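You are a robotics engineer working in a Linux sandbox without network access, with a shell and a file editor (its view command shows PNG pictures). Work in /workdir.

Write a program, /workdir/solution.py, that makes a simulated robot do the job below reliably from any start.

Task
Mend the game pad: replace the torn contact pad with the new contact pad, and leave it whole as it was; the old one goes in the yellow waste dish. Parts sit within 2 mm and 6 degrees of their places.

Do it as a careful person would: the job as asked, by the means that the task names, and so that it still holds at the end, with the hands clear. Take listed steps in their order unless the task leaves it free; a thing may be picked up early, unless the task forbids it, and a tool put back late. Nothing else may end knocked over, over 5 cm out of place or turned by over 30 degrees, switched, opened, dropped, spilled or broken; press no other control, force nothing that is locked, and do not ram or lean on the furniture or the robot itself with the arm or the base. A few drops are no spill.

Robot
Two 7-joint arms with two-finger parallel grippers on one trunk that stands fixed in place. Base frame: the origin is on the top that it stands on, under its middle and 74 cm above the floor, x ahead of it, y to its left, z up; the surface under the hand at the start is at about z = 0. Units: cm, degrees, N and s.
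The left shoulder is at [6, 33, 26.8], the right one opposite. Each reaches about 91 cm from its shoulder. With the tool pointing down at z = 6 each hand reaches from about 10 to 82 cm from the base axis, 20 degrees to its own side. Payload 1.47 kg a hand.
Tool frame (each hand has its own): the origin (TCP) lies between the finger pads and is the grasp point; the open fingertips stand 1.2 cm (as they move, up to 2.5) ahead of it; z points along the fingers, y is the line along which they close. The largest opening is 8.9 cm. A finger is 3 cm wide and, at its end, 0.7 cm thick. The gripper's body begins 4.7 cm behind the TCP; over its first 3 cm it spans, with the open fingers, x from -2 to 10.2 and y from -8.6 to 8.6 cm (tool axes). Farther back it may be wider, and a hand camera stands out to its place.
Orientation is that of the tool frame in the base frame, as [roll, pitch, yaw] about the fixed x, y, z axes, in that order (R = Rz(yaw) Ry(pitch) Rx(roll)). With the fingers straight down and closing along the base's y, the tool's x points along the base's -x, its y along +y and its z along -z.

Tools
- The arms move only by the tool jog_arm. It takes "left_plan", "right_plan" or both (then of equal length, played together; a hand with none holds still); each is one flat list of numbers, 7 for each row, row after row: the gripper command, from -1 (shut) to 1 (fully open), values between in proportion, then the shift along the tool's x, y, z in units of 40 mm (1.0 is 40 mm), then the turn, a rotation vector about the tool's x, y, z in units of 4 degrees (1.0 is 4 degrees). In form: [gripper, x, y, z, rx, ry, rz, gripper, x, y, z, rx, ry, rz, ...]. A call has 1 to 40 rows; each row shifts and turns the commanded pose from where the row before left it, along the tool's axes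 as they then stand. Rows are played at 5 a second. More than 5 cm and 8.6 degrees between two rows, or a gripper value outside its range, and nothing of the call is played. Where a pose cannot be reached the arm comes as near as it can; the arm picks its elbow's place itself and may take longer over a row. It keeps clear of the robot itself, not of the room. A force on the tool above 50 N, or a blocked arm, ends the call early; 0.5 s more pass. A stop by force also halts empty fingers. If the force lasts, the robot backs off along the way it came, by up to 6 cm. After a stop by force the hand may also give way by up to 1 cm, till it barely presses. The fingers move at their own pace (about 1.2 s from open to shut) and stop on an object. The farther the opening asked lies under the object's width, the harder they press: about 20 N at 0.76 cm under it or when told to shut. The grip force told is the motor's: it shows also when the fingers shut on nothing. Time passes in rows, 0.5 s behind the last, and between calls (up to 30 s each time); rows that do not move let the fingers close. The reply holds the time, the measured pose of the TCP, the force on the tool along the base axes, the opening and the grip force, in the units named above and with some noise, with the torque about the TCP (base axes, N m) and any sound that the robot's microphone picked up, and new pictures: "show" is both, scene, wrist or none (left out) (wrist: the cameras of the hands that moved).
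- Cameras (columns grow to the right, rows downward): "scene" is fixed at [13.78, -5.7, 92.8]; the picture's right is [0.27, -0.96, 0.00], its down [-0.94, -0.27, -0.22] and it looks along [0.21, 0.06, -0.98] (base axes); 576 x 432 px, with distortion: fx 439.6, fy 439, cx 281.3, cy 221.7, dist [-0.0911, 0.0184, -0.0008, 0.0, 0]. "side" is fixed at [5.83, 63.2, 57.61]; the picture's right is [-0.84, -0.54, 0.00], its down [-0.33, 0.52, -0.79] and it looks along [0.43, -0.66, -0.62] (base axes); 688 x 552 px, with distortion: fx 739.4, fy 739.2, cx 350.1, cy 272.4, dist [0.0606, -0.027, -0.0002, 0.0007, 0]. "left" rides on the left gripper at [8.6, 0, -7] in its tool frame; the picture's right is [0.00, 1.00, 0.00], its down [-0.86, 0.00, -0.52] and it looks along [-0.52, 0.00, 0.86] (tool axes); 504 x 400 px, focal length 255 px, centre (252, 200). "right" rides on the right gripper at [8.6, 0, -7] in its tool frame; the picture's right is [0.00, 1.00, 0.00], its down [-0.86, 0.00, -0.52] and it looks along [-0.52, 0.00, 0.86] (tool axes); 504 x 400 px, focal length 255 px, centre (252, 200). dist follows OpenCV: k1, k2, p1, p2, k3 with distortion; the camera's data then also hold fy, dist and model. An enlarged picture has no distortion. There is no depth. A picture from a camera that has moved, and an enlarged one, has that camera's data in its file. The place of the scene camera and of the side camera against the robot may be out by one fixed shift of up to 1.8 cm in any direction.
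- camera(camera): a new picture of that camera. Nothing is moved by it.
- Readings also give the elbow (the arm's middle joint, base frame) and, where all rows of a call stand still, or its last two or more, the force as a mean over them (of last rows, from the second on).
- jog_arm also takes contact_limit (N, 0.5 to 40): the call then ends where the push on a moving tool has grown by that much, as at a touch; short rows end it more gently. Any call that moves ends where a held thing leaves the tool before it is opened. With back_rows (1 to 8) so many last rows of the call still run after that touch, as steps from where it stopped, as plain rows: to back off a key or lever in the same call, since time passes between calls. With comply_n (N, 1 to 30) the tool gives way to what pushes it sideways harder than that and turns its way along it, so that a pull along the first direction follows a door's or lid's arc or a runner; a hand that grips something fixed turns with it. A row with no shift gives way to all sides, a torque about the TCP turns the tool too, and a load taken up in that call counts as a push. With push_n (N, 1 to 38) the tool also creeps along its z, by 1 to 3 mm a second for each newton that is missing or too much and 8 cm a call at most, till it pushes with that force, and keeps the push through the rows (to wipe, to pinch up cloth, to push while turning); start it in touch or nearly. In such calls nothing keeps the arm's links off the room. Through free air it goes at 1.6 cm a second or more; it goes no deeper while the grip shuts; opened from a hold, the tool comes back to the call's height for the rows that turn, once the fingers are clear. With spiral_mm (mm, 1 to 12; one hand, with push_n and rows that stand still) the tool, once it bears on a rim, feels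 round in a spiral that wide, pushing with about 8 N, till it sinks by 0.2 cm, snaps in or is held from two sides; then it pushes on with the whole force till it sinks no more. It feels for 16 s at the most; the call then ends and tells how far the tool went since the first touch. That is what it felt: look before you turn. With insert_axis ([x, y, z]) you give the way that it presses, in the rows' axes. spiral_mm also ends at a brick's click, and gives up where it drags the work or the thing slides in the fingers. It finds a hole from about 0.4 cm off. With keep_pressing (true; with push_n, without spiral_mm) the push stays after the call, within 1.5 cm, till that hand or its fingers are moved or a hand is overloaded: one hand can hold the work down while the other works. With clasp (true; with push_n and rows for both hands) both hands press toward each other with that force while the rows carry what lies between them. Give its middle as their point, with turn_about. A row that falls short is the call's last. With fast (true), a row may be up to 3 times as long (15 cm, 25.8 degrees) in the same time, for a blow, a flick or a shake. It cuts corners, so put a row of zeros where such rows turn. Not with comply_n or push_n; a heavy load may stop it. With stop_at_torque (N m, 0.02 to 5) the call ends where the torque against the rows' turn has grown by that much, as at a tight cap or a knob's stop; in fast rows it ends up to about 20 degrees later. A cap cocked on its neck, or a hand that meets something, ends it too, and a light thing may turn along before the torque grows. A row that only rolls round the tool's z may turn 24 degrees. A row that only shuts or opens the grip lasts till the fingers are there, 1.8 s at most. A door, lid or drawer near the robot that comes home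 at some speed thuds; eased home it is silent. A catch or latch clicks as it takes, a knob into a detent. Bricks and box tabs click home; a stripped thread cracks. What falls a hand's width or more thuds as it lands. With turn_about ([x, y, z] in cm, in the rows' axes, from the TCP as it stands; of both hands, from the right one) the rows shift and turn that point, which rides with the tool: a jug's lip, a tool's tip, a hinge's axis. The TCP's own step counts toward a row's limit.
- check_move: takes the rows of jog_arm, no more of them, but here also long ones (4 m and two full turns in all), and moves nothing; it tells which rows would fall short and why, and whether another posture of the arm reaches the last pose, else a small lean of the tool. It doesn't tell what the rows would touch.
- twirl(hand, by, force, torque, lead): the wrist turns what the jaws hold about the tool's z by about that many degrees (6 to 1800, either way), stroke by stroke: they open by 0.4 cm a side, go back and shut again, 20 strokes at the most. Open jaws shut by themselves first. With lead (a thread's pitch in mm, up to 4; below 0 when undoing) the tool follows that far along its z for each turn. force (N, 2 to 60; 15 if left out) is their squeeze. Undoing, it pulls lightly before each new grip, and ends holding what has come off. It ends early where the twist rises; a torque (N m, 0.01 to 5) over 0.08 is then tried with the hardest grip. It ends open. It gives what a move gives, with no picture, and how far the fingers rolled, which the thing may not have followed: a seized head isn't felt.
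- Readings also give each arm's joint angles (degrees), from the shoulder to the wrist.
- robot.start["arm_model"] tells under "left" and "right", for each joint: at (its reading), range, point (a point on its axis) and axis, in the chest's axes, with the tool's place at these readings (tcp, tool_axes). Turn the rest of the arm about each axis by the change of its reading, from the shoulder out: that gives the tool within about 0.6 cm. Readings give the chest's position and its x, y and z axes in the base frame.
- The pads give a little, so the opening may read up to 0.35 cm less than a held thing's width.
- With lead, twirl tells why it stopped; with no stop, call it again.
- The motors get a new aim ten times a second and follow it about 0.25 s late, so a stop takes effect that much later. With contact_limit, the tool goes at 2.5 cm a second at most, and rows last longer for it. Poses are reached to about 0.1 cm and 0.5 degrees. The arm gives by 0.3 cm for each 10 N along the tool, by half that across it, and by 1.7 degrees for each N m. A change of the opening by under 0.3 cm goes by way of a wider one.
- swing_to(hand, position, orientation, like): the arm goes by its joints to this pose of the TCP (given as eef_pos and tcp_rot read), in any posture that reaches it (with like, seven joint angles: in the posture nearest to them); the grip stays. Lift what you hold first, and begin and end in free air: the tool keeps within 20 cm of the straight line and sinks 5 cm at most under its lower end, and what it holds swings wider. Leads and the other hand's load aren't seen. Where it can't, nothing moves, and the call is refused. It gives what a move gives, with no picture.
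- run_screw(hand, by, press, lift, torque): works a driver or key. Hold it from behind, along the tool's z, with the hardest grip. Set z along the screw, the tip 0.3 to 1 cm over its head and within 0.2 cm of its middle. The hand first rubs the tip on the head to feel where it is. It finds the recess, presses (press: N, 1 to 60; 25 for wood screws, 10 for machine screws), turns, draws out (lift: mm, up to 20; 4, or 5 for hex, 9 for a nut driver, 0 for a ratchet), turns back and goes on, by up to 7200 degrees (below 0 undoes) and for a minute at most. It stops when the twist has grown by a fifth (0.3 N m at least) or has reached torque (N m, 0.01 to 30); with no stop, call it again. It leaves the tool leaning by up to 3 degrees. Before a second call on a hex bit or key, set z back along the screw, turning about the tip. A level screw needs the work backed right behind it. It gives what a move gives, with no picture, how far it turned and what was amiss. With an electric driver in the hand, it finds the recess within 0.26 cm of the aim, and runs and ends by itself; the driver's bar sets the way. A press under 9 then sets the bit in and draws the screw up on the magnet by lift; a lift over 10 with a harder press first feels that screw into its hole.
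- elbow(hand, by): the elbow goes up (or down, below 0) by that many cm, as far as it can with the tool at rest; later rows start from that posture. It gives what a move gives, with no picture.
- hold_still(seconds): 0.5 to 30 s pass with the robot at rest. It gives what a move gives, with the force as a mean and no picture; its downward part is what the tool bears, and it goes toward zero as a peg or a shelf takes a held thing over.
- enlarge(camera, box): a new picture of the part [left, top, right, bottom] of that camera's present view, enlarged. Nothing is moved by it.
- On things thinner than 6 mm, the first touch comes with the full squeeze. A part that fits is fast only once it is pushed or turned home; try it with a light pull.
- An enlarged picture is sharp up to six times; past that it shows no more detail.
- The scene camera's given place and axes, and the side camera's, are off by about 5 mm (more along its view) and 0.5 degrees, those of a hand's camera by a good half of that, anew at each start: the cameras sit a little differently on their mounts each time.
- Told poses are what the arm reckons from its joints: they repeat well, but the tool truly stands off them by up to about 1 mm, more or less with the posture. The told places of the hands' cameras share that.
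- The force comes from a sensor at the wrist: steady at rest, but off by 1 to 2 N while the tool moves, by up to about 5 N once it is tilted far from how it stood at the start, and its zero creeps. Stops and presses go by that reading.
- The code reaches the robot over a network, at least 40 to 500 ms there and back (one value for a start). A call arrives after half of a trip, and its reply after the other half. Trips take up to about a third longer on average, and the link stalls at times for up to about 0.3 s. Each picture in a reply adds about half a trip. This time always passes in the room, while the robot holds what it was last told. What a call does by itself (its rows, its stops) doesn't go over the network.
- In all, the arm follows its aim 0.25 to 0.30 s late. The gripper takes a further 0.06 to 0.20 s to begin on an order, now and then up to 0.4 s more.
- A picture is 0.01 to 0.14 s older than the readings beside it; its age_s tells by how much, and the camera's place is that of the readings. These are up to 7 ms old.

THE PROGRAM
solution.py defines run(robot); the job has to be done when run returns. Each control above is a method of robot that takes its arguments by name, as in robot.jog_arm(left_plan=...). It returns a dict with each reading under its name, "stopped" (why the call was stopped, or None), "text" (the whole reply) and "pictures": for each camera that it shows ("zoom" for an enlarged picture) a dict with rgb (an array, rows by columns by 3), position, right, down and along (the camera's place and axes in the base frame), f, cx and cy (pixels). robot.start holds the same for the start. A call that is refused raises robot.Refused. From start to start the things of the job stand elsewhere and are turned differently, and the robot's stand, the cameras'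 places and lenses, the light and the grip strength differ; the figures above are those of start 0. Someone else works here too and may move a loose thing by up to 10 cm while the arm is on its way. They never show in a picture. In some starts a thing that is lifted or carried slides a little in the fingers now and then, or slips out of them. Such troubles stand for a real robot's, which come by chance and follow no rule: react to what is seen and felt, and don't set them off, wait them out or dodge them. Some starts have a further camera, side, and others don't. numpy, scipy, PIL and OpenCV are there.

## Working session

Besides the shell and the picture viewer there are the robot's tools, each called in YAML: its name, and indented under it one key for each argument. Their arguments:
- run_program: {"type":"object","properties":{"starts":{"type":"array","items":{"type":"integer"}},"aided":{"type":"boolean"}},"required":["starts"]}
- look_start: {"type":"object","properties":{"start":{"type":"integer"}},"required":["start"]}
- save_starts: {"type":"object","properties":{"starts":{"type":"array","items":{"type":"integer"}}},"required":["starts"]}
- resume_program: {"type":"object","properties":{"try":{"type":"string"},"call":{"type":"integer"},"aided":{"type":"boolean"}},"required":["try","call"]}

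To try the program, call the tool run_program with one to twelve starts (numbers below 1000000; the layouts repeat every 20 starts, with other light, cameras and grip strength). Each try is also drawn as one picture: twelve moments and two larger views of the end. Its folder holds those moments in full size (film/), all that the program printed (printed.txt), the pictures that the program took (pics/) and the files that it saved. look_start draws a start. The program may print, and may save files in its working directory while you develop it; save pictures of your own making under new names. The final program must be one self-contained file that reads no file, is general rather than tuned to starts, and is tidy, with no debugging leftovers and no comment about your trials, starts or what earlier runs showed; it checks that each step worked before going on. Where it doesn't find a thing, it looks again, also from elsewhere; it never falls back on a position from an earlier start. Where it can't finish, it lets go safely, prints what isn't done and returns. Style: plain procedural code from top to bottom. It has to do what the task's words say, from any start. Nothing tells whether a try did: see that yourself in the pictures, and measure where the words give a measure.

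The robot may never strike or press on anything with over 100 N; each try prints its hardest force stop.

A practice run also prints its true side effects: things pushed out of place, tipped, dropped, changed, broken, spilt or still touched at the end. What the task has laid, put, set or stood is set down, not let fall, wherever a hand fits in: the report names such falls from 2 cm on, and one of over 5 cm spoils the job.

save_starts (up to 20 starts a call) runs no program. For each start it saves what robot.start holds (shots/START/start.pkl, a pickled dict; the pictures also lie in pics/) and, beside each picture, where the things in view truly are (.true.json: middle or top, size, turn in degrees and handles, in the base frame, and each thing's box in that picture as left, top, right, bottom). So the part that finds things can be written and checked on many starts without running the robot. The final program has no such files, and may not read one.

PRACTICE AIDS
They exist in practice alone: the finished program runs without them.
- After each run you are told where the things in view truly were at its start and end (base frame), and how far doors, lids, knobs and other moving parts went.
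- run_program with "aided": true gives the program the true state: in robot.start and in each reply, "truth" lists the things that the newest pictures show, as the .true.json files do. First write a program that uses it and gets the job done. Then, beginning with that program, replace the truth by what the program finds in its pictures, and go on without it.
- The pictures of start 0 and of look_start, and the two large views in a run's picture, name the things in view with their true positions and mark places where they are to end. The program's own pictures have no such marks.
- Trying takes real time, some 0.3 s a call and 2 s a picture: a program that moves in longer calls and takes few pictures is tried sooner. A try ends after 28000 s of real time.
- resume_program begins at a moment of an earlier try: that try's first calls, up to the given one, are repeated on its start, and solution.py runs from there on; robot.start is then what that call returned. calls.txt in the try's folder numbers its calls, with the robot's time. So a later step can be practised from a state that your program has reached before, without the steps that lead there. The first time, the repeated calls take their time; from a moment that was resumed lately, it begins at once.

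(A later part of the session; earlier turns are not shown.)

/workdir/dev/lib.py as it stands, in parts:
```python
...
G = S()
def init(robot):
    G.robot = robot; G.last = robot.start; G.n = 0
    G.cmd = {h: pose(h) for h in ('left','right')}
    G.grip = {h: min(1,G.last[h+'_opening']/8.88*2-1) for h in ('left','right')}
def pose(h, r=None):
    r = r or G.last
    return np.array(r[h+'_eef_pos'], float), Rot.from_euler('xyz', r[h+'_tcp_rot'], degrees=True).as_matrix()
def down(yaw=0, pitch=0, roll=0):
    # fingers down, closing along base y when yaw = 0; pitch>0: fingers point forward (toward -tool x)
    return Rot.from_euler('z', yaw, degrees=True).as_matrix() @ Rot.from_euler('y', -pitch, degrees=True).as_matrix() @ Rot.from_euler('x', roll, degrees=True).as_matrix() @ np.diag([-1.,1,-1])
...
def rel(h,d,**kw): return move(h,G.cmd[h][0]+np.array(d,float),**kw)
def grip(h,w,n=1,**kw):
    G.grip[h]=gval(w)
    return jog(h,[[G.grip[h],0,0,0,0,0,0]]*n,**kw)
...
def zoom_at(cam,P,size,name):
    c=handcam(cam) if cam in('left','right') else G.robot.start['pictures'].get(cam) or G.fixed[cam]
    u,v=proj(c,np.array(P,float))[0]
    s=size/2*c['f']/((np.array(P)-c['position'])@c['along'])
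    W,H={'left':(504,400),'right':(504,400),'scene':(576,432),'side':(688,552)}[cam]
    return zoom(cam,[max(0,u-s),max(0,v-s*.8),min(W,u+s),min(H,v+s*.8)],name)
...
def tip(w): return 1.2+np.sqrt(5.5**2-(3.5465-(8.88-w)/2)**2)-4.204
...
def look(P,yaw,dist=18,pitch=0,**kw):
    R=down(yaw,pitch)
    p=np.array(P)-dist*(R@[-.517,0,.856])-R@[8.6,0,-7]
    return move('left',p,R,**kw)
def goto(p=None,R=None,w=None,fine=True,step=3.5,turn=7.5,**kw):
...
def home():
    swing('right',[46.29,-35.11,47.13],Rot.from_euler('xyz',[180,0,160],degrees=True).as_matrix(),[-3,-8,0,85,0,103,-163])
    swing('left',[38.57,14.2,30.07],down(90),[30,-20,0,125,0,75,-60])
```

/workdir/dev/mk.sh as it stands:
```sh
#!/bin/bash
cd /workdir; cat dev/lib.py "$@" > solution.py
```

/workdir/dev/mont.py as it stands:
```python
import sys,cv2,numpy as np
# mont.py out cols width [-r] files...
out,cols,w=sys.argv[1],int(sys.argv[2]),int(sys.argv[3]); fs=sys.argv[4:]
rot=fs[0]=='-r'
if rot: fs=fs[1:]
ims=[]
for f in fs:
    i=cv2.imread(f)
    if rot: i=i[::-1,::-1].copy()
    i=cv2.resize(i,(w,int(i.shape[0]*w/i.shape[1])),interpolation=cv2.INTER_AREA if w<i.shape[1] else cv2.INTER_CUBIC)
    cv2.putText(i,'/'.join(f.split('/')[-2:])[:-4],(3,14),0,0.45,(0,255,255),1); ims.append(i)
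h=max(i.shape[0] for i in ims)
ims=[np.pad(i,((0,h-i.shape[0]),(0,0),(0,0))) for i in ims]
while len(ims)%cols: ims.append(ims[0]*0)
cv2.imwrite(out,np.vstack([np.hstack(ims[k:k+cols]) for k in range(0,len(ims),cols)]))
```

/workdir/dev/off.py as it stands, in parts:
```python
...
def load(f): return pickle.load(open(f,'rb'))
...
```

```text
   grip dz=-0.11 t=344.3 p=[41.54, -0.01, 2.88] r=[-180.0, 0.0, -179.8] F=[0.0, -0.2, -0.1] o=2.4 g=27.2  
   CARRY keyR [0.02 0.1  0.04 0.1  0.  ] t=4.6 
   touch dz=0.63 t=351.5 p=[36.01, 7.16, 5.82] r=[179.8, -0.1, -179.9] F=[0.2, -0.2, 0.0] o=2.4 g=27.2 stopped in row 7 (left hand): h ['heard: pop, pop']
   push dz=0.58 t=353.4 p=[36.05, 7.14, 5.77] r=[179.8, -0.1, -179.9] F=[-0.3, 0.3, 1.2] o=2.4 g=27.5 stopped in row 6 (left hand): h 
   left at ([37.9, 7.9, 1.4], -84.0, 144)
== keyL
   sees ([43.2, 27.0, 1.3], -90.0, 0)
   grip dz=0.01 t=367.8 p=[45.02, 27.01, 3.4] r=[180.0, -0.2, -180.0] F=[0.2, -0.6, -0.2] o=2.4 g=27.3  
   CARRY keyL [ 0.04  0.   -0.06  0.    0.  ] t=5.8 
   touch dz=1.27 t=375.6 p=[36.02, 14.74, 6.46] r=[-179.7, 0.0, 180.0] F=[-0.3, 0.2, 0.4] o=2.4 g=27.4 stopped in row 4 (left hand): h ['heard: snap']
   left at ([39.2, 13.1, 0.9], -79.0, 180)
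== cell
   sees ([20.6, 11.0, 0.4], -90.0, 0)
   grip dz=0.01 t=392.3 p=[20.47, 11.02, 2.61] r=[-180.0, 0.1, -89.9] F=[-0.1, -0.4, -0.1] o=3.19 g=27.1  
   CARRY cell [ 0.04 -0.04 -0.05  0.    0.  ] t=5.8 
   touch dz=0.05 t=401.6 p=[32.01, 11.02, 6.25] r=[-180.0, 0.1, -89.9] F=[-0.6, -0.1, 0.2] o=3.19 g=27.1 stopped in row 11 (left hand):  
   push dz=-0.02 t=403.3 p=[31.98, 11.01, 6.18] r=[-180.0, 0.1, -90.0] F=[-1.0, -0.2, 0.3] o=3.19 g=27.3 stopped in row 5 (left hand): h ['heard: snap']
   left at ([32.0, 11.0, 4.0], -90.0, 0)
== rear
   sees ([41.7, 11.1, 1.1], -90.0, 0)
   grip dz=-0.03 t=416.0 p=[43.52, 11.07, 2.83] r=[180.0, 0.1, -90.0] F=[0.3, -0.4, -0.3] o=4.99 g=23.8  
   CARRY rear [ 0.06  0.    0.07 -0.    0.  ] t=5.8 
   touch dz=0.77 t=424.4 p=[32.09, 10.9, 6.23] r=[-179.9, 0.0, -90.0] F=[0.9, -0.4, 0.4] o=4.99 g=24.3 stopped in row 7 (left hand): h ['heard: snap']
   left at ([30.1, 11.0, 3.8], -90.0, 0)
DONE

start 9: the program ran to its end; ended at 373 s after 298 calls; force stops 0; side effects: gp rear is still touched; picture: runs/013_start9/film.png
truly, at the start (base frame, cm): new contact pad middle [26.8, -17.3, 0.3], turned 91.0 degrees; game pad front shell middle [30.2, 6.0, 2.9], turned -90.0 degrees; shoulder key middle [34.1, 9.8, 3.1], turned -90.0 degrees; shoulder key middle [34.1, 2.2, 3.1], turned -90.0 degrees; game pad rear shell middle [30.2, 6.0, 3.7], turned -90.0 degrees; yellow waste dish top [39.7, -16.1, 0.4], turned -61.0 degrees; waste dish middle [39.7, -16.1, 1.2], turned -61.0 degrees; game pad leaflet middle [58.6, 6.0, 13.3], turned -90.0 degrees; parts mat middle [32.2, 29.5, 0.6], turned -90.0 degrees
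truly, at the end (base frame, cm): new contact pad middle [32.0, 10.4, 2.5], turned 90.0 degrees; arrow key rubber middle [32.0, 1.6, 2.5], turned -90.0 degrees; game pad board middle [32.0, 5.9, 3.1], turned -90.0 degrees; game pad front shell middle [30.2, 6.0, 2.9], turned -90.0 degrees; inner frame middle [32.0, 6.0, 3.4], turned -89.0 degrees; rumble motor middle [28.8, 11.3, 3.0], turned -90.0 degrees; rumble motor middle [28.8, 0.7, 3.0], turned -90.0 degrees; shoulder key middle [34.4, 9.8, 3.1], turned -90.0 degrees; shoulder key middle [38.8, 5.1, 0.9], turned -42.0 degrees; pouch cell middle [32.0, 6.0, 4.1], turned -90.0 degrees; game pad rear shell middle [41.8, 6.1, 1.1], turned -90.0 degrees; torn contact pad middle [39.7, -16.0, 0.7], turned -62.0 degrees; yellow waste dish top [39.7, -16.1, 0.4], turned -61.0 degrees; game pad leaflet middle [58.6, 6.0, 13.3], turned -90.0 degrees; waste dish middle [39.7, -16.1, 1.2], turned -61.0 degrees; parts mat middle [32.2, 29.5, 0.6], turned -90.0 degrees
0.2, -0.3, 0.6] o=3.59 g=27.8 stopped in row 12 (left hand):  ['heard: snap']
   left at ([32.0, 6.0, 3.4], -89.0, 0)
== motR
   sees ([21.4, 0.5, 0.8], -90.0, 0)
   grip dz=0.00 t=272.4 p=[20.52, 0.52, 3.0] r=[-179.9, -0.1, 179.9] F=[0.2, -0.2, 0.6] o=1.59 g=22.6  
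   CARRY motR [-0.06  0.02  0.08  0.1   1.  ] t=4.1 
   touch dz=0.02 t=279.6 p=[27.94, 0.67, 5.22] r=[179.8, 0.0, 179.9] F=[2.3, -0.1, -1.6] o=1.59 g=22.5 stopped in row 12 (left hand):  ['heard: snap']
   left at ([28.8, 0.7, 3.0], -90.0, 0)
== motL
   sees ([21.4, 11.6, 0.8], -90.0, 0)
   grip dz=0.00 t=290.4 p=[20.48, 11.53, 3.0] r=[-179.7, -0.1, -179.7] F=[0.3, 0.0, 0.4] o=1.59 g=19.5  
   CARRY motL [-0.05  0.1   0.05  0.4   0.  ] t=4.8 
   touch dz=0.03 t=298.4 p=[27.91, 11.29, 5.23] r=[-179.9, 0.0, 179.9] F=[-0.2, -0.4, -0.4] o=1.59 g=19.2 stopped in row 12 (left hand):  ['heard: snap']
   left at ([28.8, 11.3, 3.0], -90.0, 0)
== keyR
   sees ([38.1, -4.9, 0.9], -90.0, 0)
   grip dz=0.00 t=310.9 p=[40.0, -5.09, 2.99] r=[-179.9, 0.4, 179.9] F=[0.3, -0.1, 0.5] o=2.4 g=26.8  
   CARRY keyR [ 0.   -0.05  0.04 -0.5   1.  ] t=3.8 
   touch dz=1.35 t=316.2 p=[35.99, 2.16, 6.54] r=[-180.0, -0.1, -179.6] F=[0.3, -0.2, 0.9] o=2.4 g=27.4 stopped in row 3 (left hand): h 
   push dz=1.34 t=317.9 p=[35.99, 2.15, 6.53] r=[-180.0, -0.1, -179.6] F=[0.4, 0.0, 1.4] o=2.4 g=27.2 stopped in row 5 (left hand): h 
   left at ([32.0, 1.6, 2.5], -90.0, 0)
== keyL
   sees ([43.1, 22.1, 1.3], -90.0, 0)
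   grip dz=-0.01 t=330.3 p=[44.98, 21.93, 3.38] r=[-179.9, -0.1, -179.7] F=[0.3, -0.2, 0.5] o=2.4 g=27.4  
   CARRY keyL [-0.05  0.01  0.   -0.5   0.  ] t=4.3 
   touch dz=0.02 t=337.8 p=[35.99, 9.78, 5.21] r=[-179.9, 0.0, 179.8] F=[0.5, -1.3, -1.1] o=2.4 g=27.5 stopped in row 12 (left hand):  ['heard: snap']
   left at ([34.4, 9.8, 3.1], -90.0, 18)
== cell
   sees ([27.0, 22.1, 0.8], -90.0, 0)
   grip dz=-0.03 t=351.6 p=[26.98, 22.0, 2.97] r=[-179.9, -0.1, -90.2] F=[0.3, -0.2, 0.3] o=3.21 g=28.0  
   CARRY cell [ 0.02 -0.09 -0.04 -0.1   0.  ] t=4.0 
   touch dz=0.03 t=358.9 p=[31.96, 5.97, 6.23] r=[179.8, -0.4, -90.1] F=[0.5, -0.6, 0.8] o=3.21 g=27.0 stopped in row 12 (left hand):  
   push dz=0.02 t=360.4 p=[31.98, 5.98, 6.22] r=[179.8, -0.4, -90.1] F=[0.1, -0.9, 1.1] o=3.21 g=27.5 stopped in row 5 (left hand): h 
   left at ([32.0, 6.0, 4.1], -90.0, 0)
== rear
   sees ([41.6, 6.1, 1.1], -90.0, 0)
   grip dz=1.66 t=372.5 p=[43.62, 5.86, 4.52] r=[-179.7, -0.2, -89.9] F=[-3.1, 1.4, 15.8] o=4.08 g=7.1  
MISSED rear

start 10: the program ran to its end; ended at 443 s after 308 calls; force stops 0; side effects: none; picture: runs/013_start10/film.png
truly, at the start (base frame, cm): new contact pad middle [36.0, 6.0, 0.3], turned 80.0 degrees; game pad front shell middle [25.2, 6.0, 2.9], turned -90.0 degrees; shoulder key middle [29.1, 9.8, 3.1], turned -90.0 degrees; shoulder key middle [29.1, 2.2, 3.1], turned -90.0 degrees; game pad rear shell middle [25.2, 6.0, 3.7], turned -90.0 degrees; yellow waste dish top [29.2, -15.0, 0.4], turned -56.0 degrees; game pad leaflet middle [53.6, 6.0, 13.3], turned -90.0 degrees; waste dish middle [29.2, -15.0, 1.2], turned -56.0 degrees; parts mat middle [27.2, 29.5, 0.6], turned -90.0 degrees
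truly, at the end (base frame, cm): new contact pad middle [26.9, 10.4, 2.5], turned 90.0 degrees; arrow key rubber middle [27.0, 1.6, 2.5], turned -90.0 degrees; game pad board middle [27.0, 6.0, 3.1], turned -89.0 degrees; game pad front shell middle [25.2, 6.0, 2.9], turned -90.0 degrees; inner frame middle [27.0, 6.0, 3.4], turned -90.0 degrees; shoulder key middle [29.1, 9.8, 3.1], turned -89.0 degrees; shoulder key middle [29.1, 2.2, 3.1], turned -90.0 degrees; pouch cell middle [27.0, 6.0, 4.0], turned -90.0 degrees; game pad rear shell middle [25.2, 6.0, 3.7], turned -90.0 degrees; torn contact pad middle [29.2, -14.9, 0.7], turned -56.0 degrees; yellow waste dish top [29.2, -15.0, 0.4], turned -56.0 degrees; waste dish middle [29.2, -15.0, 1.2], turned -56.0 degrees; game pad leaflet middle [53.6, 6.0, 13.3], turned -90.0 degrees; parts mat middle [27.2, 29.5, 0.6], turned -90.0 degrees
[0.3, 0.2, 0.4] o=1.6 g=17.4  
   CARRY motR [ 0.01 -0.01  0.   -0.2   1.  ] t=6.3 
   touch dz=-0.04 t=320.1 p=[22.86, 0.71, 5.16] r=[-179.8, 0.0, -179.9] F=[-1.5, -0.5, -0.1] o=1.6 g=17.4 stopped in row 12 (left hand):  ['heard: snap']
   left at ([23.8, 0.7, 3.0], -90.0, 0)
== motL
   sees ([18.0, -12.0, 0.8], -90.0, 0)
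   grip dz=0.00 t=332.7 p=[17.05, -12.05, 3.0] r=[-179.8, 0.3, 180.0] F=[0.4, 0.0, 0.0] o=1.6 g=19.3  
   CARRY motL [0.1  0.12 0.08 0.1  0.  ] t=5.3 
   touch dz=0.11 t=341.5 p=[22.92, 11.31, 5.31] r=[-179.9, 0.0, -180.0] F=[0.2, -0.1, 0.7] o=1.6 g=18.8 stopped in row 12 (left hand):  
   push dz=0.01 t=343.1 p=[22.94, 11.3, 5.21] r=[-179.9, 0.2, -180.0] F=[-0.1, 0.5, 0.9] o=1.6 g=18.8 stopped in row 4 (left hand): h ['heard: snap']
   left at ([23.8, 11.3, 3.0], -90.0, 0)
== keyR
   sees ([19.2, -7.0, 0.9], -90.0, 0)
   grip dz=0.01 t=356.9 p=[21.08, -7.03, 3.0] r=[-179.9, 0.1, 179.9] F=[0.4, 0.2, 0.3] o=2.4 g=27.6  
   CARRY keyR [-0.05 -0.06 -0.03 -0.4   0.  ] t=5.6 
   touch dz=0.03 t=366.1 p=[31.02, 2.22, 5.22] r=[179.9, 0.0, -179.7] F=[-0.1, 0.1, 1.1] o=2.4 g=27.1 stopped in row 12 (left hand):  ['heard: snap']
   left at ([29.1, 2.2, 3.1], -90.0, 0)
== keyL
   sees ([39.2, 15.9, 0.9], -90.0, 0)
   grip dz=-0.07 t=380.3 p=[41.03, 16.01, 2.92] r=[-180.0, 0.0, 179.8] F=[0.0, 0.1, 0.5] o=2.4 g=27.6  
   CARRY keyL [ 0.   -0.02  0.02  0.5   0.  ] t=4.7 
   touch dz=-0.06 t=388.6 p=[31.01, 9.79, 5.13] r=[179.9, 0.0, -179.7] F=[-0.6, 1.3, 0.3] o=2.4 g=27.4 stopped in row 12 (left hand):  ['heard: snap']
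   left at ([29.1, 9.8, 3.1], -89.0, 0)
== cell
   sees ([35.0, 12.4, 0.4], -90.0, 0)
   grip dz=0.01 t=403.7 p=[35.04, 12.5, 2.61] r=[-180.0, -0.2, -89.7] F=[0.2, -0.1, 0.6] o=3.2 g=27.3  
   CARRY cell [ 0.02  0.05 -0.01  0.3   0.  ] t=4.7 
   touch dz=0.06 t=411.9 p=[27.01, 6.0, 6.26] r=[-179.9, 0.2, -90.0] F=[0.1, 0.3, 1.8] o=3.2 g=27.1 stopped in row 12 (left hand):  
   push dz=0.04 t=413.5 p=[27.01, 6.01, 6.24] r=[-179.9, 0.2, -90.0] F=[-0.2, 0.5, 1.5] o=3.2 g=27.3 stopped in row 4 (left hand): h 
   left at ([27.0, 6.0, 4.0], -90.0, 0)
== rear
   sees ([35.2, 28.6, 1.5], -90.0, 0)
   grip dz=-0.01 t=427.1 p=[37.04, 28.49, 3.25] r=[-179.9, 0.1, -90.0] F=[0.0, -0.1, 1.4] o=5.0 g=24.2  
   CARRY rear [ 0.05 -0.02  0.01 -0.2   1.  ] t=6.3 
   touch dz=0.00 t=436.9 p=[27.01, 5.95, 5.46] r=[-180.0, 0.0, -89.9] F=[-1.3, -1.5, -1.3] o=5.0 g=24.0 stopped in row 12 (left hand):  ['heard: snap']
   left at ([25.2, 6.0, 3.7], -90.0, 0)
DONE

start 11: the program ran to its end; ended at 480 s after 308 calls; force stops 0; side effects: none; picture: runs/013_start11/film.png
truly, at the start (base frame, cm): new contact pad middle [35.2, 1.8, 0.3], turned 164.0 degrees; game pad front shell middle [25.2, 6.0, 2.9], turned -90.0 degrees; shoulder key middle [29.1, 9.8, 3.1], turned -90.0 degrees; shoulder key middle [29.1, 2.2, 3.1], turned -90.0 degrees; game pad rear shell middle [25.2, 6.0, 3.7], turned -90.0 degrees; yellow waste dish top [22.9, -14.8, 0.4], turned 121.0 degrees; game pad leaflet middle [53.6, 6.0, 13.3], turned -90.0 degrees; waste dish middle [22.9, -14.8, 1.2], turned 121.0 degrees; parts mat middle [27.2, 29.5, 0.6], turned -90.0 degrees
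truly, at the end (base frame, cm): new contact pad middle [26.9, 10.4, 2.5], turned 180.0 degrees; arrow key rubber middle [27.0, 1.6, 2.5], turned -90.0 degrees; game pad board middle [27.0, 6.1, 3.1], turned -90.0 degrees; game pad front shell middle [25.2, 6.0, 2.9], turned -90.0 degrees; inner frame middle [27.0, 6.0, 3.4], turned -90.0 degrees; shoulder key middle [29.2, 9.8, 3.2], turned -93.0 degrees; shoulder key middle [29.1, 2.2, 3.1], turned -90.0 degrees; pouch cell middle [27.0, 6.0, 4.1], turned -90.0 degrees; game pad rear shell middle [25.2, 6.0, 3.7], turned -90.0 degrees; torn contact pad middle [22.9, -14.8, 0.7], turned -59.0 degrees; yellow waste dish top [22.9, -14.8, 0.4], turned 121.0 degrees; waste dish middle [22.9, -14.8, 1.2], turned 121.0 degrees; game pad leaflet middle [53.6, 6.0, 13.3], turned -90.0 degrees; parts mat middle [27.2, 29.5, 0.6], turned -90.0 degrees
] o=1.6 g=22.2  
   CARRY motR [-0.03  0.02  0.05  0.5   0.  ] t=5.7 
   touch dz=0.02 t=346.0 p=[23.0, 0.71, 5.22] r=[180.0, 0.1, 179.7] F=[1.8, 0.7, -2.0] o=1.6 g=21.6 stopped in row 12 (left hand):  ['heard: snap']
   left at ([23.9, 0.7, 3.1], -91.0, 0)
== motL
   sees ([33.4, -11.0, 0.8], -90.0, 0)
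   grip dz=-0.05 t=360.1 p=[32.52, -11.0, 2.95] r=[-180.0, -0.1, 179.6] F=[-0.4, 0.2, -0.3] o=1.6 g=19.7  
   CARRY motL [-0.03  0.03  0.    0.5   0.  ] t=7.0 
   touch dz=-0.03 t=371.1 p=[22.96, 11.33, 5.17] r=[179.8, -0.2, -179.9] F=[-0.3, 0.2, -1.7] o=1.6 g=19.8 stopped in row 12 (left hand):  ['heard: snap']
   left at ([23.8, 11.3, 3.0], -90.0, 0)
== keyR
   sees ([35.6, -6.0, 0.9], -90.0, 0)
   grip dz=-0.01 t=386.8 p=[37.51, -5.97, 2.98] r=[-179.9, 0.2, 179.7] F=[-0.6, 0.5, -0.6] o=2.4 g=27.2  
   CARRY keyR [0.09 0.06 0.04 0.1  0.  ] t=5.1 
   touch dz=0.01 t=395.8 p=[31.1, 2.23, 5.2] r=[-179.8, 0.0, 179.6] F=[-0.4, 0.6, -0.3] o=2.4 g=27.3 stopped in row 12 (left hand):  ['heard: snap']
   left at ([29.1, 2.2, 3.1], -90.0, 0)
== keyL
   sees ([39.1, 8.9, 0.9], -90.0, 0)
   grip dz=-0.03 t=410.3 p=[41.07, 9.08, 2.96] r=[-180.0, 0.1, -180.0] F=[-0.5, 0.4, -0.9] o=2.4 g=26.7  
   CARRY keyL [-0.06  0.05 -0.03 -0.1   0.  ] t=5.1 
   touch dz=1.29 t=417.6 p=[30.99, 9.75, 6.48] r=[180.0, -0.2, -179.9] F=[-0.2, 0.9, -0.1] o=2.4 g=27.2 stopped in row 4 (left hand): h 
   push dz=1.26 t=419.4 p=[31.02, 9.73, 6.45] r=[180.0, -0.2, -179.9] F=[0.0, 0.5, -0.6] o=2.4 g=27.1 stopped in row 5 (left hand): h 
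   left at ([29.2, 9.8, 3.2], -93.0, 0)
== cell
   sees ([30.0, -6.0, 0.4], -90.0, 0)
   grip dz=-0.07 t=436.2 p=[30.06, -5.98, 2.53] r=[-179.6, -0.1, -90.3] F=[-0.6, 0.7, -0.7] o=3.2 g=26.8  
   CARRY cell [-0.07  0.04 -0.02 -0.3   0.  ] t=5.2 
   touch dz=0.01 t=445.4 p=[27.1, 5.96, 6.21] r=[179.9, 0.0, -90.0] F=[-0.2, 0.7, -0.1] o=3.2 g=27.2 stopped in row 12 (left hand):  
   push dz=-0.02 t=447.2 p=[27.1, 5.95, 6.18] r=[-179.9, 0.0, -90.0] F=[-0.6, 0.8, -0.3] o=3.2 g=27.4 stopped in row 4 (left hand): h ['heard: snap']
   left at ([27.0, 6.0, 4.1], -90.0, 0)
== rear
   sees ([35.2, 28.6, 1.5], -90.0, 0)
   grip dz=-0.08 t=463.6 p=[36.95, 28.52, 3.18] r=[-179.9, 0.3, -90.0] F=[-0.6, 0.4, -0.4] o=4.99 g=23.6  
   CARRY rear [-0.01  0.08  0.06  0.    0.  ] t=6.0 
   touch dz=-0.04 t=473.4 p=[27.02, 5.95, 5.42] r=[-179.9, 0.2, -89.9] F=[-0.7, -2.0, -2.7] o=4.99 g=23.8 stopped in row 12 (left hand):  ['heard: snap']
   left at ([25.2, 6.0, 3.7], -90.0, 0)
DONE
```

```bash
cd /workdir; grep -h -c CARRY runs/013_start*/printed.txt | paste -sd+ | bc; grep -E "SLIDE|LOST|MISSED" runs/013_start*/printed.txt | cut -c10-150; python - <<'EOF'
import re,glob
for s in range(12):
    t=open(f'runs/013_start{s}/printed.txt').read()
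    if '== new' not in t: continue
    t=t[t.index('== new'):]
    out=[]
    for b in t.split('== ')[1:]:
        n=b.split()[0]
        dz=re.findall(r'(touch|push) dz=(\S+)',b); h=re.findall(r'heard: ([a-z, ]+)',b); l=re.findall(r'left at .*\], (\S+), (\d+)',b)
        out.append(f"{n}:{'/'.join(d for _,d in dz)}{'*' if any('snap' in x for x in h) else ''}{'P' if any('pop' in x for x in h) else ''}{' T'+l[0][1] if l and l[0][1]!='0' else ''}")
    print(s,' | '.join(out))
EOF
```

```text
start0/printed.txt:   CARRY board [ 6.79 -1.13  1.94  4.3   8.  ] t=8.8 SLIDE
start0/printed.txt:LOST board 2.76
start1/printed.txt:   CARRY motL [0.07 0.01 0.27 0.2  2.  ] t=7.1 SLIDE
start2/printed.txt:MISSED new
start5/printed.txt:MISSED frame
start6/printed.txt:   CARRY frame [-0.15 -0.03  1.55  0.1   0.  ] t=6.1 SLIDE
start6/printed.txt:LOST frame 3.05
start9/printed.txt:MISSED rear
1 new:0.08/0.07 | board:0.01/-0.00 | frame:0.10/-0.00* | motR:-0.02/-0.04 | motL:0.17/0.03* | keyR:1.31/1.29 T108 | keyL:-0.04/-0.05 | cell:0.03* | rear:0.75/0.41 T4
2 new:
3 new:0.07/0.07 | board:-0.03/-0.03 | frame:0.09* | motR:-0.01* | motL:0.03* | keyR:0.03* | keyL:0.34/0.34 T13 | cell:-0.00/-0.00 | rear:0.12/0.09
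4 new:0.13/0.13 | board:-0.02/-0.03 | frame:0.06* | motR:0.01/-0.03 | motL:0.00/-0.02 | keyR:0.03* | keyL:-0.02/-0.03 T18 | cell:0.03/0.03 | rear:0.01*
5 new:0.07/0.06 | board:-0.02/-0.03 | frame:
7 new:0.11/0.10 | board:1.01/0.36 | frame:-0.01/-0.03 | motR:0.00* | motL:0.01* | keyR:0.30/-0.10* | keyL:0.03* | cell:0.02* | rear:0.73/0.44 T4
8 new:0.06/0.05 | board:0.04/0.04 | frame:1.07/1.07 T30 | motR:0.01* | motL:-0.09* | keyR:0.63/0.58P T144 | keyL:1.27* T180 | cell:0.05/-0.02* | rear:0.77*
9 new:0.06/0.05 | board:-0.00/-0.00 | frame:0.04* | motR:0.02* | motL:0.03* | keyR:1.35/1.34 | keyL:0.02* T18 | cell:0.03/0.02 | rear:
10 new:0.08/0.06 | board:0.01/0.01 | frame:-0.01* | motR:-0.04* | motL:0.11/0.01* | keyR:0.03* | keyL:-0.06* | cell:0.06/0.04 | rear:0.00*
11 new:0.09/0.05 | board:0.10/0.10 | frame:-0.00* | motR:0.02* | motL:-0.03* | keyR:0.01* | keyL:1.29/1.26 | cell:0.01/-0.02* | rear:-0.04*bash: bc: command not found
```

```bash
cd /workdir; python dev/mont.py pics/m.png 4 400 runs/013_start1/key*_[ghe]4*.png runs/013_start1/keyR_g1[0-9].png runs/013_start4/keyL_[ghe]{5,6}*.png runs/013_start8/keyL_[ghe]{5,6}*.png 2>&1 | tail -1; ls runs/013_start1/key*png runs/013_start8/key*png | xargs -n1 basename | tr '\n' ' '
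```

```text
AttributeError: 'NoneType' object has no attribute 'shape'
keyL_a60.png keyL_a8.png keyL_e11.png keyL_e63.png keyL_g61.png keyL_g9.png keyL_h10.png keyL_h62.png keyR_a12.png keyR_a56.png keyR_e15.png keyR_e59.png keyR_g13.png keyR_g57.png keyR_h14.png keyR_h58.png keyL_a60.png keyL_a8.png keyL_e11.png keyL_e63.png keyL_g61.png keyL_g9.png keyL_h10.png keyL_h62.png keyR_a12.png keyR_a56.png keyR_e15.png keyR_e59.png keyR_g13.png keyR_g57.png keyR_h14.png keyR_h58.png 
```

```bash
cd /workdir; sed -n '235,262p' runs/013_start4/calls.txt | cut -c1-170; ls runs/013_start4 | grep -v -E 'png|pkl'; ls runs/013_start4/pics | head -5; python - <<'EOF'
import pickle,glob
for f in sorted(glob.glob('runs/013_start4/*_e[5-7]*.pkl'))+sorted(glob.glob('runs/013_start9/keyL_e6*.pkl')):
    r=pickle.load(open(f,'rb'))['reading']; print(f,[l for l in r['text'].split('\n') if 'heard' in l])
EOF
python dev/mont.py pics/m.png 4 400 runs/013_start1/keyR_{a12,g13,h14,e15,a56,g57,h58,e59}.png runs/013_start4/keyL_{a60,g61,h62,e63}.png
```

```text
235 320.5 s jog_arm
236 320.7 s enlarge
237 323.7 s jog_arm
238 325.4 s jog_arm
239 326.6 s jog_arm
240 328.3 s jog_arm
241 328.5 s enlarge
242 329.5 s jog_arm
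243 330.8 s jog_arm
244 332.2 s jog_arm
245 332.3 s enlarge
246 333.5 s jog_arm
247 334.3 s jog_arm
248 336.2 s jog_arm
249 337.7 s jog_arm
250 337.9 s enlarge
251 339.4 s jog_arm
252 341.2 s jog_arm
253 342.1 s jog_arm
254 342.9 s jog_arm
255 343.1 s enlarge
256 346.2 s jog_arm
257 347.3 s jog_arm
258 349.0 s jog_arm
259 349.2 s enlarge
260 350.1 s jog_arm
261 352.2 s jog_arm
262 353.1 s jog_arm
calls.txt
film
pics
printed.txt
solution.py
000_left.json
000_left.png
000_right.json
000_right.png
000_scene.json
runs/013_start4/cell_e67.pkl []
runs/013_start4/cell_e7.pkl []
runs/013_start4/keyL_e63.pkl []
runs/013_start4/keyR_e59.pkl []
runs/013_start4/motL_e55.pkl []
runs/013_start4/motR_e51.pkl []
runs/013_start4/rear_e71.pkl []
runs/013_start9/keyL_e63.pkl []
```

View /workdir/pics/m.png

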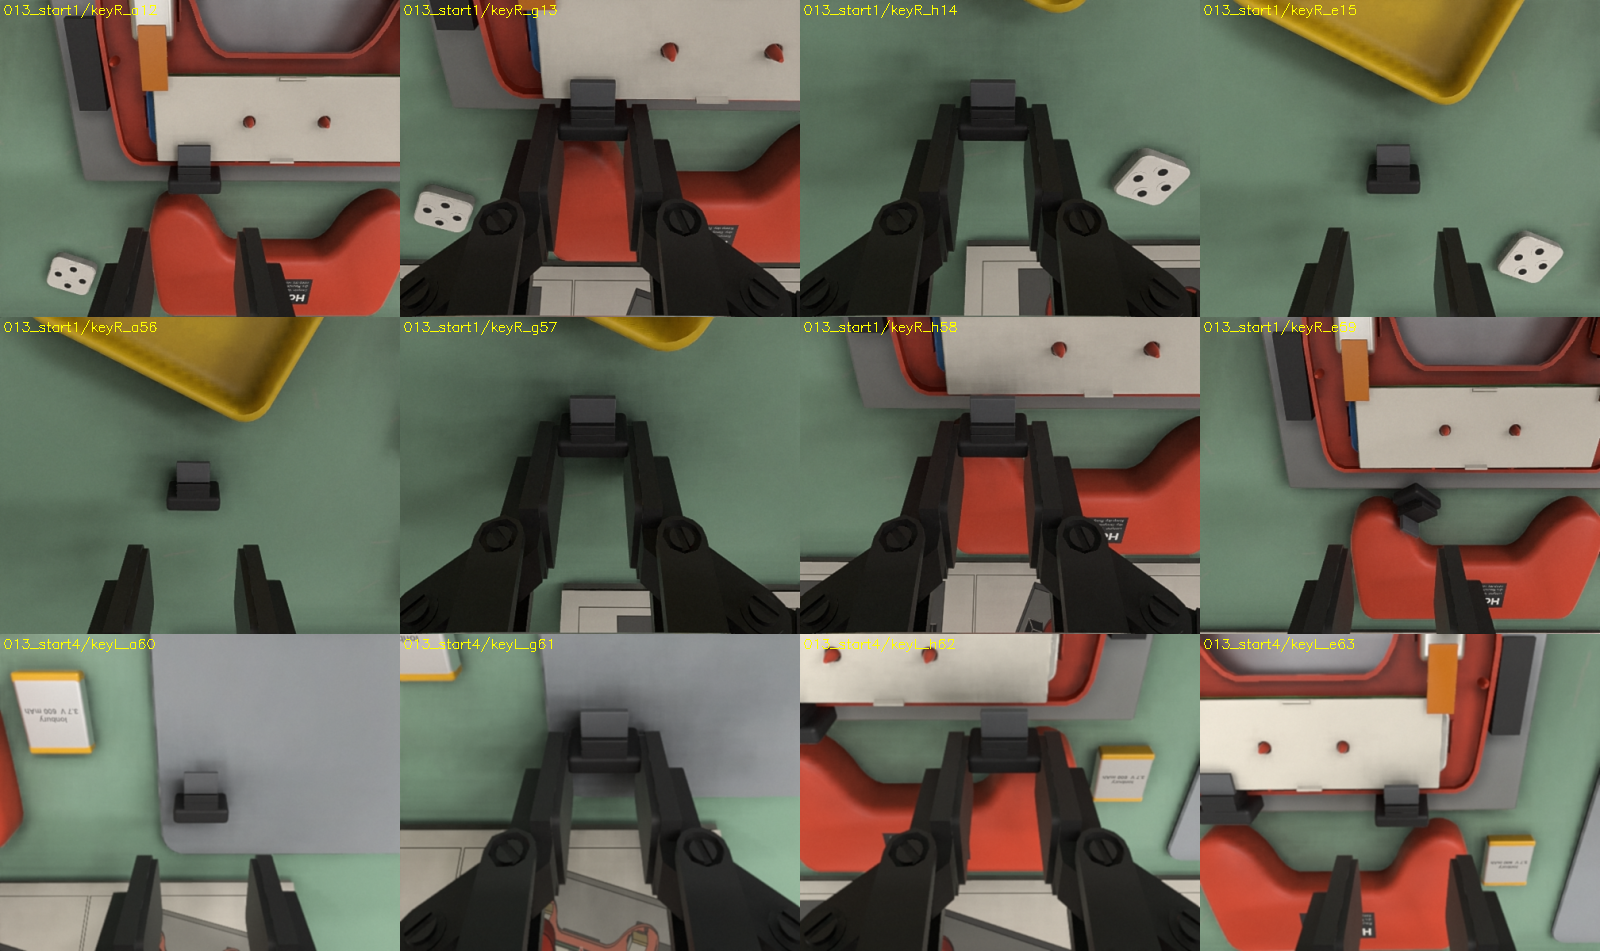

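```bash
cd /workdir; cat > dev/e13.py <<'EOF'
LOG=open('log.txt','w')
def print(*a): LOG.write(' '.join(str(x) for x in a)+'\n'); LOG.flush()
def snd(): return ''.join(l[6:] for l in G.last['text'].split('\n') if 'heard' in l)
def st(p):
    d=pose('left')[0]-p; f=G.last['left_ft_force']
    return '%.2f,%.2f,%.2f F%.1f,%.1f,%.1f%s'%(*d,*f,snd().upper())
def trial(n,p,off,w,top=.35):
    goto(p+[off[0],off[1],1.6],step=.5,quiet=True)
    rel('left',[0,0,top-1.6],contact_limit=3,step=.2,quiet=True)
    out=[st(p)]
    if not G.last['stopped']:
        for i in range(16):
            rel('left',[0,0,-.05],hold=2,quiet=True); out.append(st(p))
            if G.last['left_ft_force'][2]>9: break
        out.append('UP')
        for i in range(20):
            rel('left',[0,0,.05],hold=2,quiet=True); out.append(st(p))
            if pose('left')[0][2]-p[2]>.15: break
    print(n,off,' | '.join(out))
def run(robot):
    init(robot); home()
    O=np.array([27,11.])
    def pick(p,yaw,w,wo):
        goto([p[0],p[1],10],down(yaw),w=wo,fine=False,quiet=True)
        goto(p+[0,0,1.6],step=1.5,quiet=True)
        rel('left',[0,0,-1.6],step=.3,contact_limit=4,quiet=True)
        grip('left',w-.8,quiet=True); print('grip',st(p))
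        out=[]
        for i in range(8): rel('left',[0,0,.04],hold=2,quiet=True); out.append(st(p))
        print('pull',' | '.join(out))
    def away(q,wo):
        goto([*pose('left')[0][:2],9],quiet=True,fine=False); goto([*q,9],quiet=True,fine=False); goto([*q,4],quiet=True,fine=False)
        rel('left',[0,0,-2],contact_limit=3,step=.2,quiet=True); grip('left',wo,quiet=True); rel('left',[0,0,7],quiet=True)
    p=np.array([*(O+[.05,0]),3.2+tip(5)]); pick(p,90,5,6.5)
    for off in [(0,0),(.15,0),(0,.2)]: trial('rear',p,off,5)
    away(O+[10,24],6.5)
    p=np.array([*O,3.75+tip(3.2)]); pick(p,90,3.2,4)
    for off in [(0,0),(.1,0),(0,.1),(-.2,0),(0,-.25)]: trial('cell',p,off,3.2)
    away(O+[10,8],4)
    p=np.array([*(O+[4,3.8]),2.7+tip(2.4)]); pick(p,0,2.4,3.1)
    for off in [(0,0),(.07,0),(-.07,0),(.15,0),(-.15,0),(0,.12),(0,-.2)]: trial('key',p,off,2.4,.55)
    away(O+[11,2],3.1)
    look([*(O+[2,3.8]),2.6],180,14,0,w=8.8,quiet=True); zoom_at('left',[*(O+[2.2,3.8]),2.6],5,'slot_a')
    look([*(O+[2,3.8]),2.6],180,14,-25,quiet=True); zoom_at('left',[*(O+[2.2,3.8]),2.6],5,'slot_b')
    p=np.array([*(O+[-4.1,5.3]),2.7+tip(1.6)]); pick(p,0,1.6,2.4)
    for off in [(0,0),(.12,0),(0,.12),(-.22,0)]: trial('motor',p,off,1.6)
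EOF
dev/mk.sh dev/e13.py
```

```text
(no output)
```

run_program:
  starts: [4]

```text
start 4: the program ran to its end; ended at 661 s after 491 calls; force stops 0; side effects: gp motor0 is still touched; picture: runs/014_start4/film.png
truly, at the start (base frame, cm): new contact pad middle [38.5, -4.4, 0.3], turned -9.0 degrees; game pad front shell middle [25.1, 11.0, 2.9], turned -90.0 degrees; shoulder key middle [29.1, 14.8, 3.1], turned -90.0 degrees; shoulder key middle [29.1, 7.2, 3.1], turned -90.0 degrees; game pad rear shell middle [25.1, 11.0, 3.7], turned -90.0 degrees; yellow waste dish top [23.0, -6.1, 0.4], turned -2.0 degrees; game pad leaflet middle [53.6, 11.0, 13.3], turned -90.0 degrees; parts mat middle [27.2, 34.5, 0.6], turned -90.0 degrees; waste dish middle [23.0, -6.1, 1.2], turned -2.0 degrees
truly, at the end (base frame, cm): new contact pad middle [38.5, -4.4, 0.3], turned -9.0 degrees; game pad board middle [27.0, 11.0, 3.1], turned -88.0 degrees; game pad front shell middle [25.1, 11.0, 2.9], turned -90.0 degrees; inner frame middle [27.0, 11.0, 3.4], turned -88.0 degrees; rumble motor middle [23.7, 16.3, 3.2], turned -90.0 degrees; rumble motor middle [23.8, 5.7, 3.0], turned -90.0 degrees; shoulder key middle [36.2, 13.1, 0.9], turned -90.0 degrees; shoulder key middle [29.1, 7.2, 3.1], turned -90.0 degrees; game pad rear shell middle [35.0, 35.0, 1.5], turned -90.0 degrees; torn contact pad middle [27.0, 15.4, 2.5], turned -90.0 degrees; yellow waste dish top [23.0, -6.1, 0.4], turned -2.0 degrees; parts mat middle [27.2, 34.5, 0.6], turned -90.0 degrees; waste dish middle [23.0, -6.1, 1.2], turned -2.0 degrees; game pad leaflet middle [53.6, 11.0, 13.3], turned -90.0 degrees
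```

```bash
cd /workdir; python - <<'EOF'
import re
for l in open('runs/014_start4/log.txt').read().split('\n')[2:]:
    parts=l.split(' | ')
    if len(parts)<2: print(l); continue
    head=parts[0]
    o=[]
    for p in parts[1:]:
        m=re.match(r'(\S+),(\S+),(\S+) F(\S+),(\S+),([-\d.]+)(.*)',p)
        if not m: o.append(p); continue
        s=m.group(7).strip()
        o.append(f"{m.group(3)}:{float(m.group(6)):.0f}"+(f"[{s} at {m.group(1)},{m.group(2)} F{m.group(4)},{m.group(5)}]" if s else ''))
    print(head,'>>',' '.join(o))
EOF
python dev/mont.py pics/m.png 2 504 runs/014_start4/slot_?.png
```

```text
grip -0.03,-0.01,-0.04 F-0.3,-0.1,-0.2
pull -0.03,-0.01,-0.04 F-0.3,-0.1,-0.2 >> -0.04:-0 -0.04:-3 -0.04:-3 -0.04:-6 -0.04:-6 -0.04:-7 0.29:-1[POP at 0.03,0.03 F-0.8,-0.4]
rear (0, 0) -0.02,-0.01,0.33 F-0.2,-0.1,-0.1 >> 0.34:-0 0.23:-0 0.23:-0 0.13:-0 0.13:0 0.09:2 0.08:2 -0.02:1[SNAP at -0.05,0.01 F-0.8,0.3] -0.03:3 -0.03:3 -0.03:6 -0.03:6 -0.03:8 -0.03:9 -0.03:11 UP -0.03:8 -0.03:9 -0.03:6 -0.03:6 -0.03:3 -0.03:3 -0.02:-0 -0.02:0 -0.02:-3 -0.02:-3 -0.02:-6 -0.02:-7 0.26:-0[POP at -0.02,-0.04 F-0.6,0.0]
rear (0.15, 0) 0.16,-0.02,0.77 F-0.4,-0.1,0.2
rear (0, 0.2) 0.02,0.19,0.79 F-0.3,0.6,0.4
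grip 0.05,-0.08,0.05 F-1.5,0.5,3.0
pull 0.05,-0.08,0.05 F-1.4,0.6,3.3 >> 0.06:0 0.06:0 0.17:0[POP at 0.04,-0.07 F-0.4,0.1] 0.16:0 0.16:0 0.26:-0 0.27:-0
cell (0, 0) 0.07,0.03,0.36 F-0.6,-1.0,-0.2 >> 0.37:-0 0.26:-0 0.26:-0 0.17:-0 0.17:-0 0.12:0[SNAP at 0.05,-0.01 F-0.1,-3.8] 0.09:1 0.09:1 0.07:4 0.07:6 0.07:5 0.07:8 0.07:8 0.07:11 UP 0.07:11 0.07:8 0.07:8 0.07:6 0.07:5 0.07:3 0.07:3 0.07:0 0.07:0 0.17:-0[POP at 0.04,0.01 F-0.9,-3.1]
cell (0.1, 0) 0.11,0.03,0.35 F-0.9,-1.5,-0.1 >> 0.26:-0 0.26:0 0.26:0 0.19:0 0.10:1[SNAP at 0.03,-0.05 F-2.0,-2.0] 0.10:0 0.10:3 0.10:3 0.08:5 0.08:5 0.07:8 0.07:8 0.06:11 UP 0.06:9 0.06:9 0.07:6 0.06:5 0.07:3 0.07:3 0.07:-0 0.07:0 0.17:0[POP at 0.05,0.03 F-0.5,-2.8]
cell (0, 0.1) 0.09,0.06,0.41 F-0.3,-1.2,0.2 >> 0.33:0 0.29:1 0.23:0 0.19:0 0.14:1[SNAP at 0.05,0.00 F-0.8,-3.7] 0.14:1 0.09:3 0.07:3 0.06:6 0.06:6 0.06:9 0.06:9 0.06:12 UP 0.06:12 0.06:9 0.06:9 0.06:6 0.06:6 0.06:3 0.06:3 0.06:0 0.06:0 0.16:-0[POP at 0.07,0.02 F-0.8,-2.8]
cell (-0.2, 0) -0.10,-0.03,0.36 F0.5,-0.7,-0.4 >> 0.35:-0 0.22:-0 0.22:-0 0.12:-1[SNAP at -0.06,-0.05 F1.8,-1.4] 0.12:-1 0.09:1 0.08:1 0.08:1 0.07:4 0.07:4 0.07:7 0.07:7 0.07:10 UP 0.07:7 0.07:7 0.07:4 0.07:4 0.07:1 0.07:1 0.10:0[POP at -0.08,-0.02 F2.6,-0.8] 0.10:0 0.20:-0
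cell (0, -0.25) -0.04,-0.27,0.63 F-0.4,-0.2,0.3
grip -0.06,0.00,-0.02 F-0.2,-1.7,-0.1
pull -0.03,-0.06,0.00 F-0.4,-2.5,0.2 >> 0.11:0[POP at -0.06,0.03 F0.0,-1.0] 0.11:0 0.11:0 0.23:-0 0.23:-0 0.29:-0 0.29:-0
key (0, 0) 0.03,-0.03,0.67 F-0.1,-0.2,-0.2 >> 0.65:-0 0.52:0 0.52:-0 0.42:-0 0.42:-0 0.31:-0 0.31:-0 0.22:0 0.22:-0 0.11:-0 0.10:-0 0.00:0[SNAP at -0.02,-0.03 F-1.7,-1.5] 0.00:-0 0.00:3 0.00:3 0.00:6 UP 0.00:3 0.00:3 0.00:0 0.00:0 0.00:-2 0.00:-2 0.19:-0[POP at 0.05,0.00 F-1.1,-0.3]
key (0.07, 0) 0.08,-0.03,0.56 F-0.3,-0.5,-0.5 >> 0.57:-0 0.48:-0 0.48:-0 0.38:0 0.38:0 0.27:-0 0.27:-0 0.15:-1 0.16:-0 0.03:-1[SNAP at 0.02,-0.06 F-1.9,-1.9] 0.02:0 0.02:0 -0.01:3 -0.01:3 -0.01:6 -0.01:6 UP -0.01:6 -0.01:3 -0.01:3 -0.01:0 -0.01:1 0.12:-0[POP at 0.05,-0.04 F-1.6,-0.3] 0.12:0 0.22:-0
key (-0.07, 0) -0.08,0.10,0.53 F-0.4,-0.2,-0.4 >> 0.55:-0 0.43:-0 0.43:-0 0.32:-0 0.32:-0 0.23:-0 0.22:-1 0.12:-0 0.12:-0 0.04:-0[SNAP at -0.04,0.01 F-0.1,-3.0] 0.04:-0 0.02:1 0.00:2 -0.01:4 -0.01:4 -0.01:7 UP -0.01:5 -0.01:5 0.00:2 0.00:2 0.00:-1 0.00:-1 0.12:-0[POP at -0.02,0.05 F-0.3,-0.9] 0.12:-0 0.21:-0
key (0.15, 0) 0.14,0.02,0.49 F-0.5,0.0,-0.3 >> 0.49:-0 0.40:-0 0.40:-0 0.38:2 0.38:2 0.38:2 0.37:5 0.39:5 0.39:7 0.39:7 0.36:9 0.35:9 UP 0.36:9
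key (-0.15, 0) -0.18,0.00,0.62 F-0.1,-0.3,-0.3 >> 0.53:-0 0.54:-0 0.54:-1 0.44:-1 0.44:-1 0.39:1 0.38:3 0.38:3 0.37:5 0.37:5 0.38:7 0.38:7 0.08:-0[SNAP at -0.08,-0.07 F2.5,-0.9] 0.05:0 0.05:1 0.02:3 UP 0.03:1 0.03:1 0.03:-2 0.03:-2 0.11:-1[POP at -0.10,-0.04 F3.0,0.1] 0.12:-1 0.20:-1
key (0, 0.12) -0.02,0.14,0.62 F-0.4,0.0,-0.5 >> 0.53:-0 0.54:-0 0.54:-0 0.44:-0 0.44:-0 0.33:-0 0.33:-0 0.25:0 0.24:0 0.16:0 0.16:0 0.12:1 0.12:1 0.04:2[SNAP at 0.00,0.01 F-2.9,-5.1] 0.04:2 0.02:5 UP 0.02:5 0.02:2 0.02:-0 0.02:-0 0.17:0[POP at 0.01,0.10 F-0.7,-3.8]
key (0, -0.2) 0.00,-0.10,0.49 F-0.1,-0.6,-0.6 >> 0.50:-0 0.38:-1 0.39:-1 0.29:-0 0.29:-1 0.17:-1 0.18:-0 0.10:0 0.10:0 0.02:1[SNAP at -0.02,-0.07 F-0.9,2.3] 0.02:1 0.02:4 0.02:4 0.01:6 0.01:7 0.01:9 UP 0.01:9 0.01:7 0.01:7 0.01:4 0.01:4 0.02:1 0.02:1 0.02:-2 0.02:-2 0.21:-0[POP at 0.00,-0.16 F-0.3,0.4]
grip 0.02,0.03,0.02 F-0.3,0.1,0.0 POP
pull 0.02,0.03,0.02 F0.0,0.1,-0.3 >> 0.13:0 0.13:0 0.12:0 0.24:-0 0.24:-1 0.24:-0 0.33:-0
motor (0, 0) -0.02,0.00,0.35 F-0.2,-0.1,-0.1 >> 0.23:0 0.24:0 0.24:-0 0.13:-0 0.13:0 0.02:-0[SNAP at 0.01,0.00 F1.1,0.0] 0.02:-1 0.02:3 0.02:3 0.01:6 0.01:6 0.01:9 0.01:9 0.01:12 UP 0.01:9 0.01:9 0.01:6 0.01:6 0.01:3 0.01:3 0.02:-0 0.02:0 0.13:1[POP at -0.08,-0.03 F0.3,-0.2] 0.13:1 0.14:0 0.22:-0
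motor (0.12, 0) 0.09,-0.02,0.32 F-0.9,-0.4,-0.2 >> 0.33:-0 0.23:-0 0.23:-0 0.12:0 0.12:0 0.02:1[SNAP at 0.02,0.01 F-2.4,0.1] 0.02:1 0.01:4 0.01:4 0.01:7 0.01:7 0.01:7 0.01:10 UP 0.01:10 0.01:8 0.01:8 0.01:5 0.01:5 0.02:2 0.02:2 0.02:-1 0.02:-1 0.23:-1[POP at 0.12,-0.03 F-1.6,-0.1]
motor (0, 0.12) 0.03,0.12,0.33 F0.0,-1.0,-0.4 >> 0.33:-1 0.20:-0 0.20:-0 0.12:0 0.12:0 0.03:-0[SNAP at 0.00,0.02 F0.1,-3.9] 0.03:-0 0.02:2 0.02:2 0.02:6 0.02:6 0.02:8 0.02:8 0.02:11 UP 0.02:12 0.02:9 0.02:9 0.02:5 0.02:6 0.02:3 0.02:3 0.02:-0 0.02:-0 0.02:-4 0.02:-4 0.19:-1[POP at -0.03,0.13 F0.2,-1.3]
motor (-0.22, 0) -0.15,0.03,0.34 F0.2,-0.5,-0.4 >> 0.35:-1 0.24:-1 0.24:-0 0.13:-0 0.13:-0 0.09:2 0.10:2 0.10:2 0.03:2[SNAP at -0.03,0.00 F5.1,-1.7] 0.03:2 0.02:5 0.02:4 0.02:8 0.02:8 0.01:11 UP 0.01:11 0.01:8 0.01:8 0.02:5 0.01:5 0.02:2 0.02:2 0.02:-1 0.02:-1 0.14:0[POP at -0.12,0.04 F3.1,-0.9] 0.14:-0 0.25:-1
```

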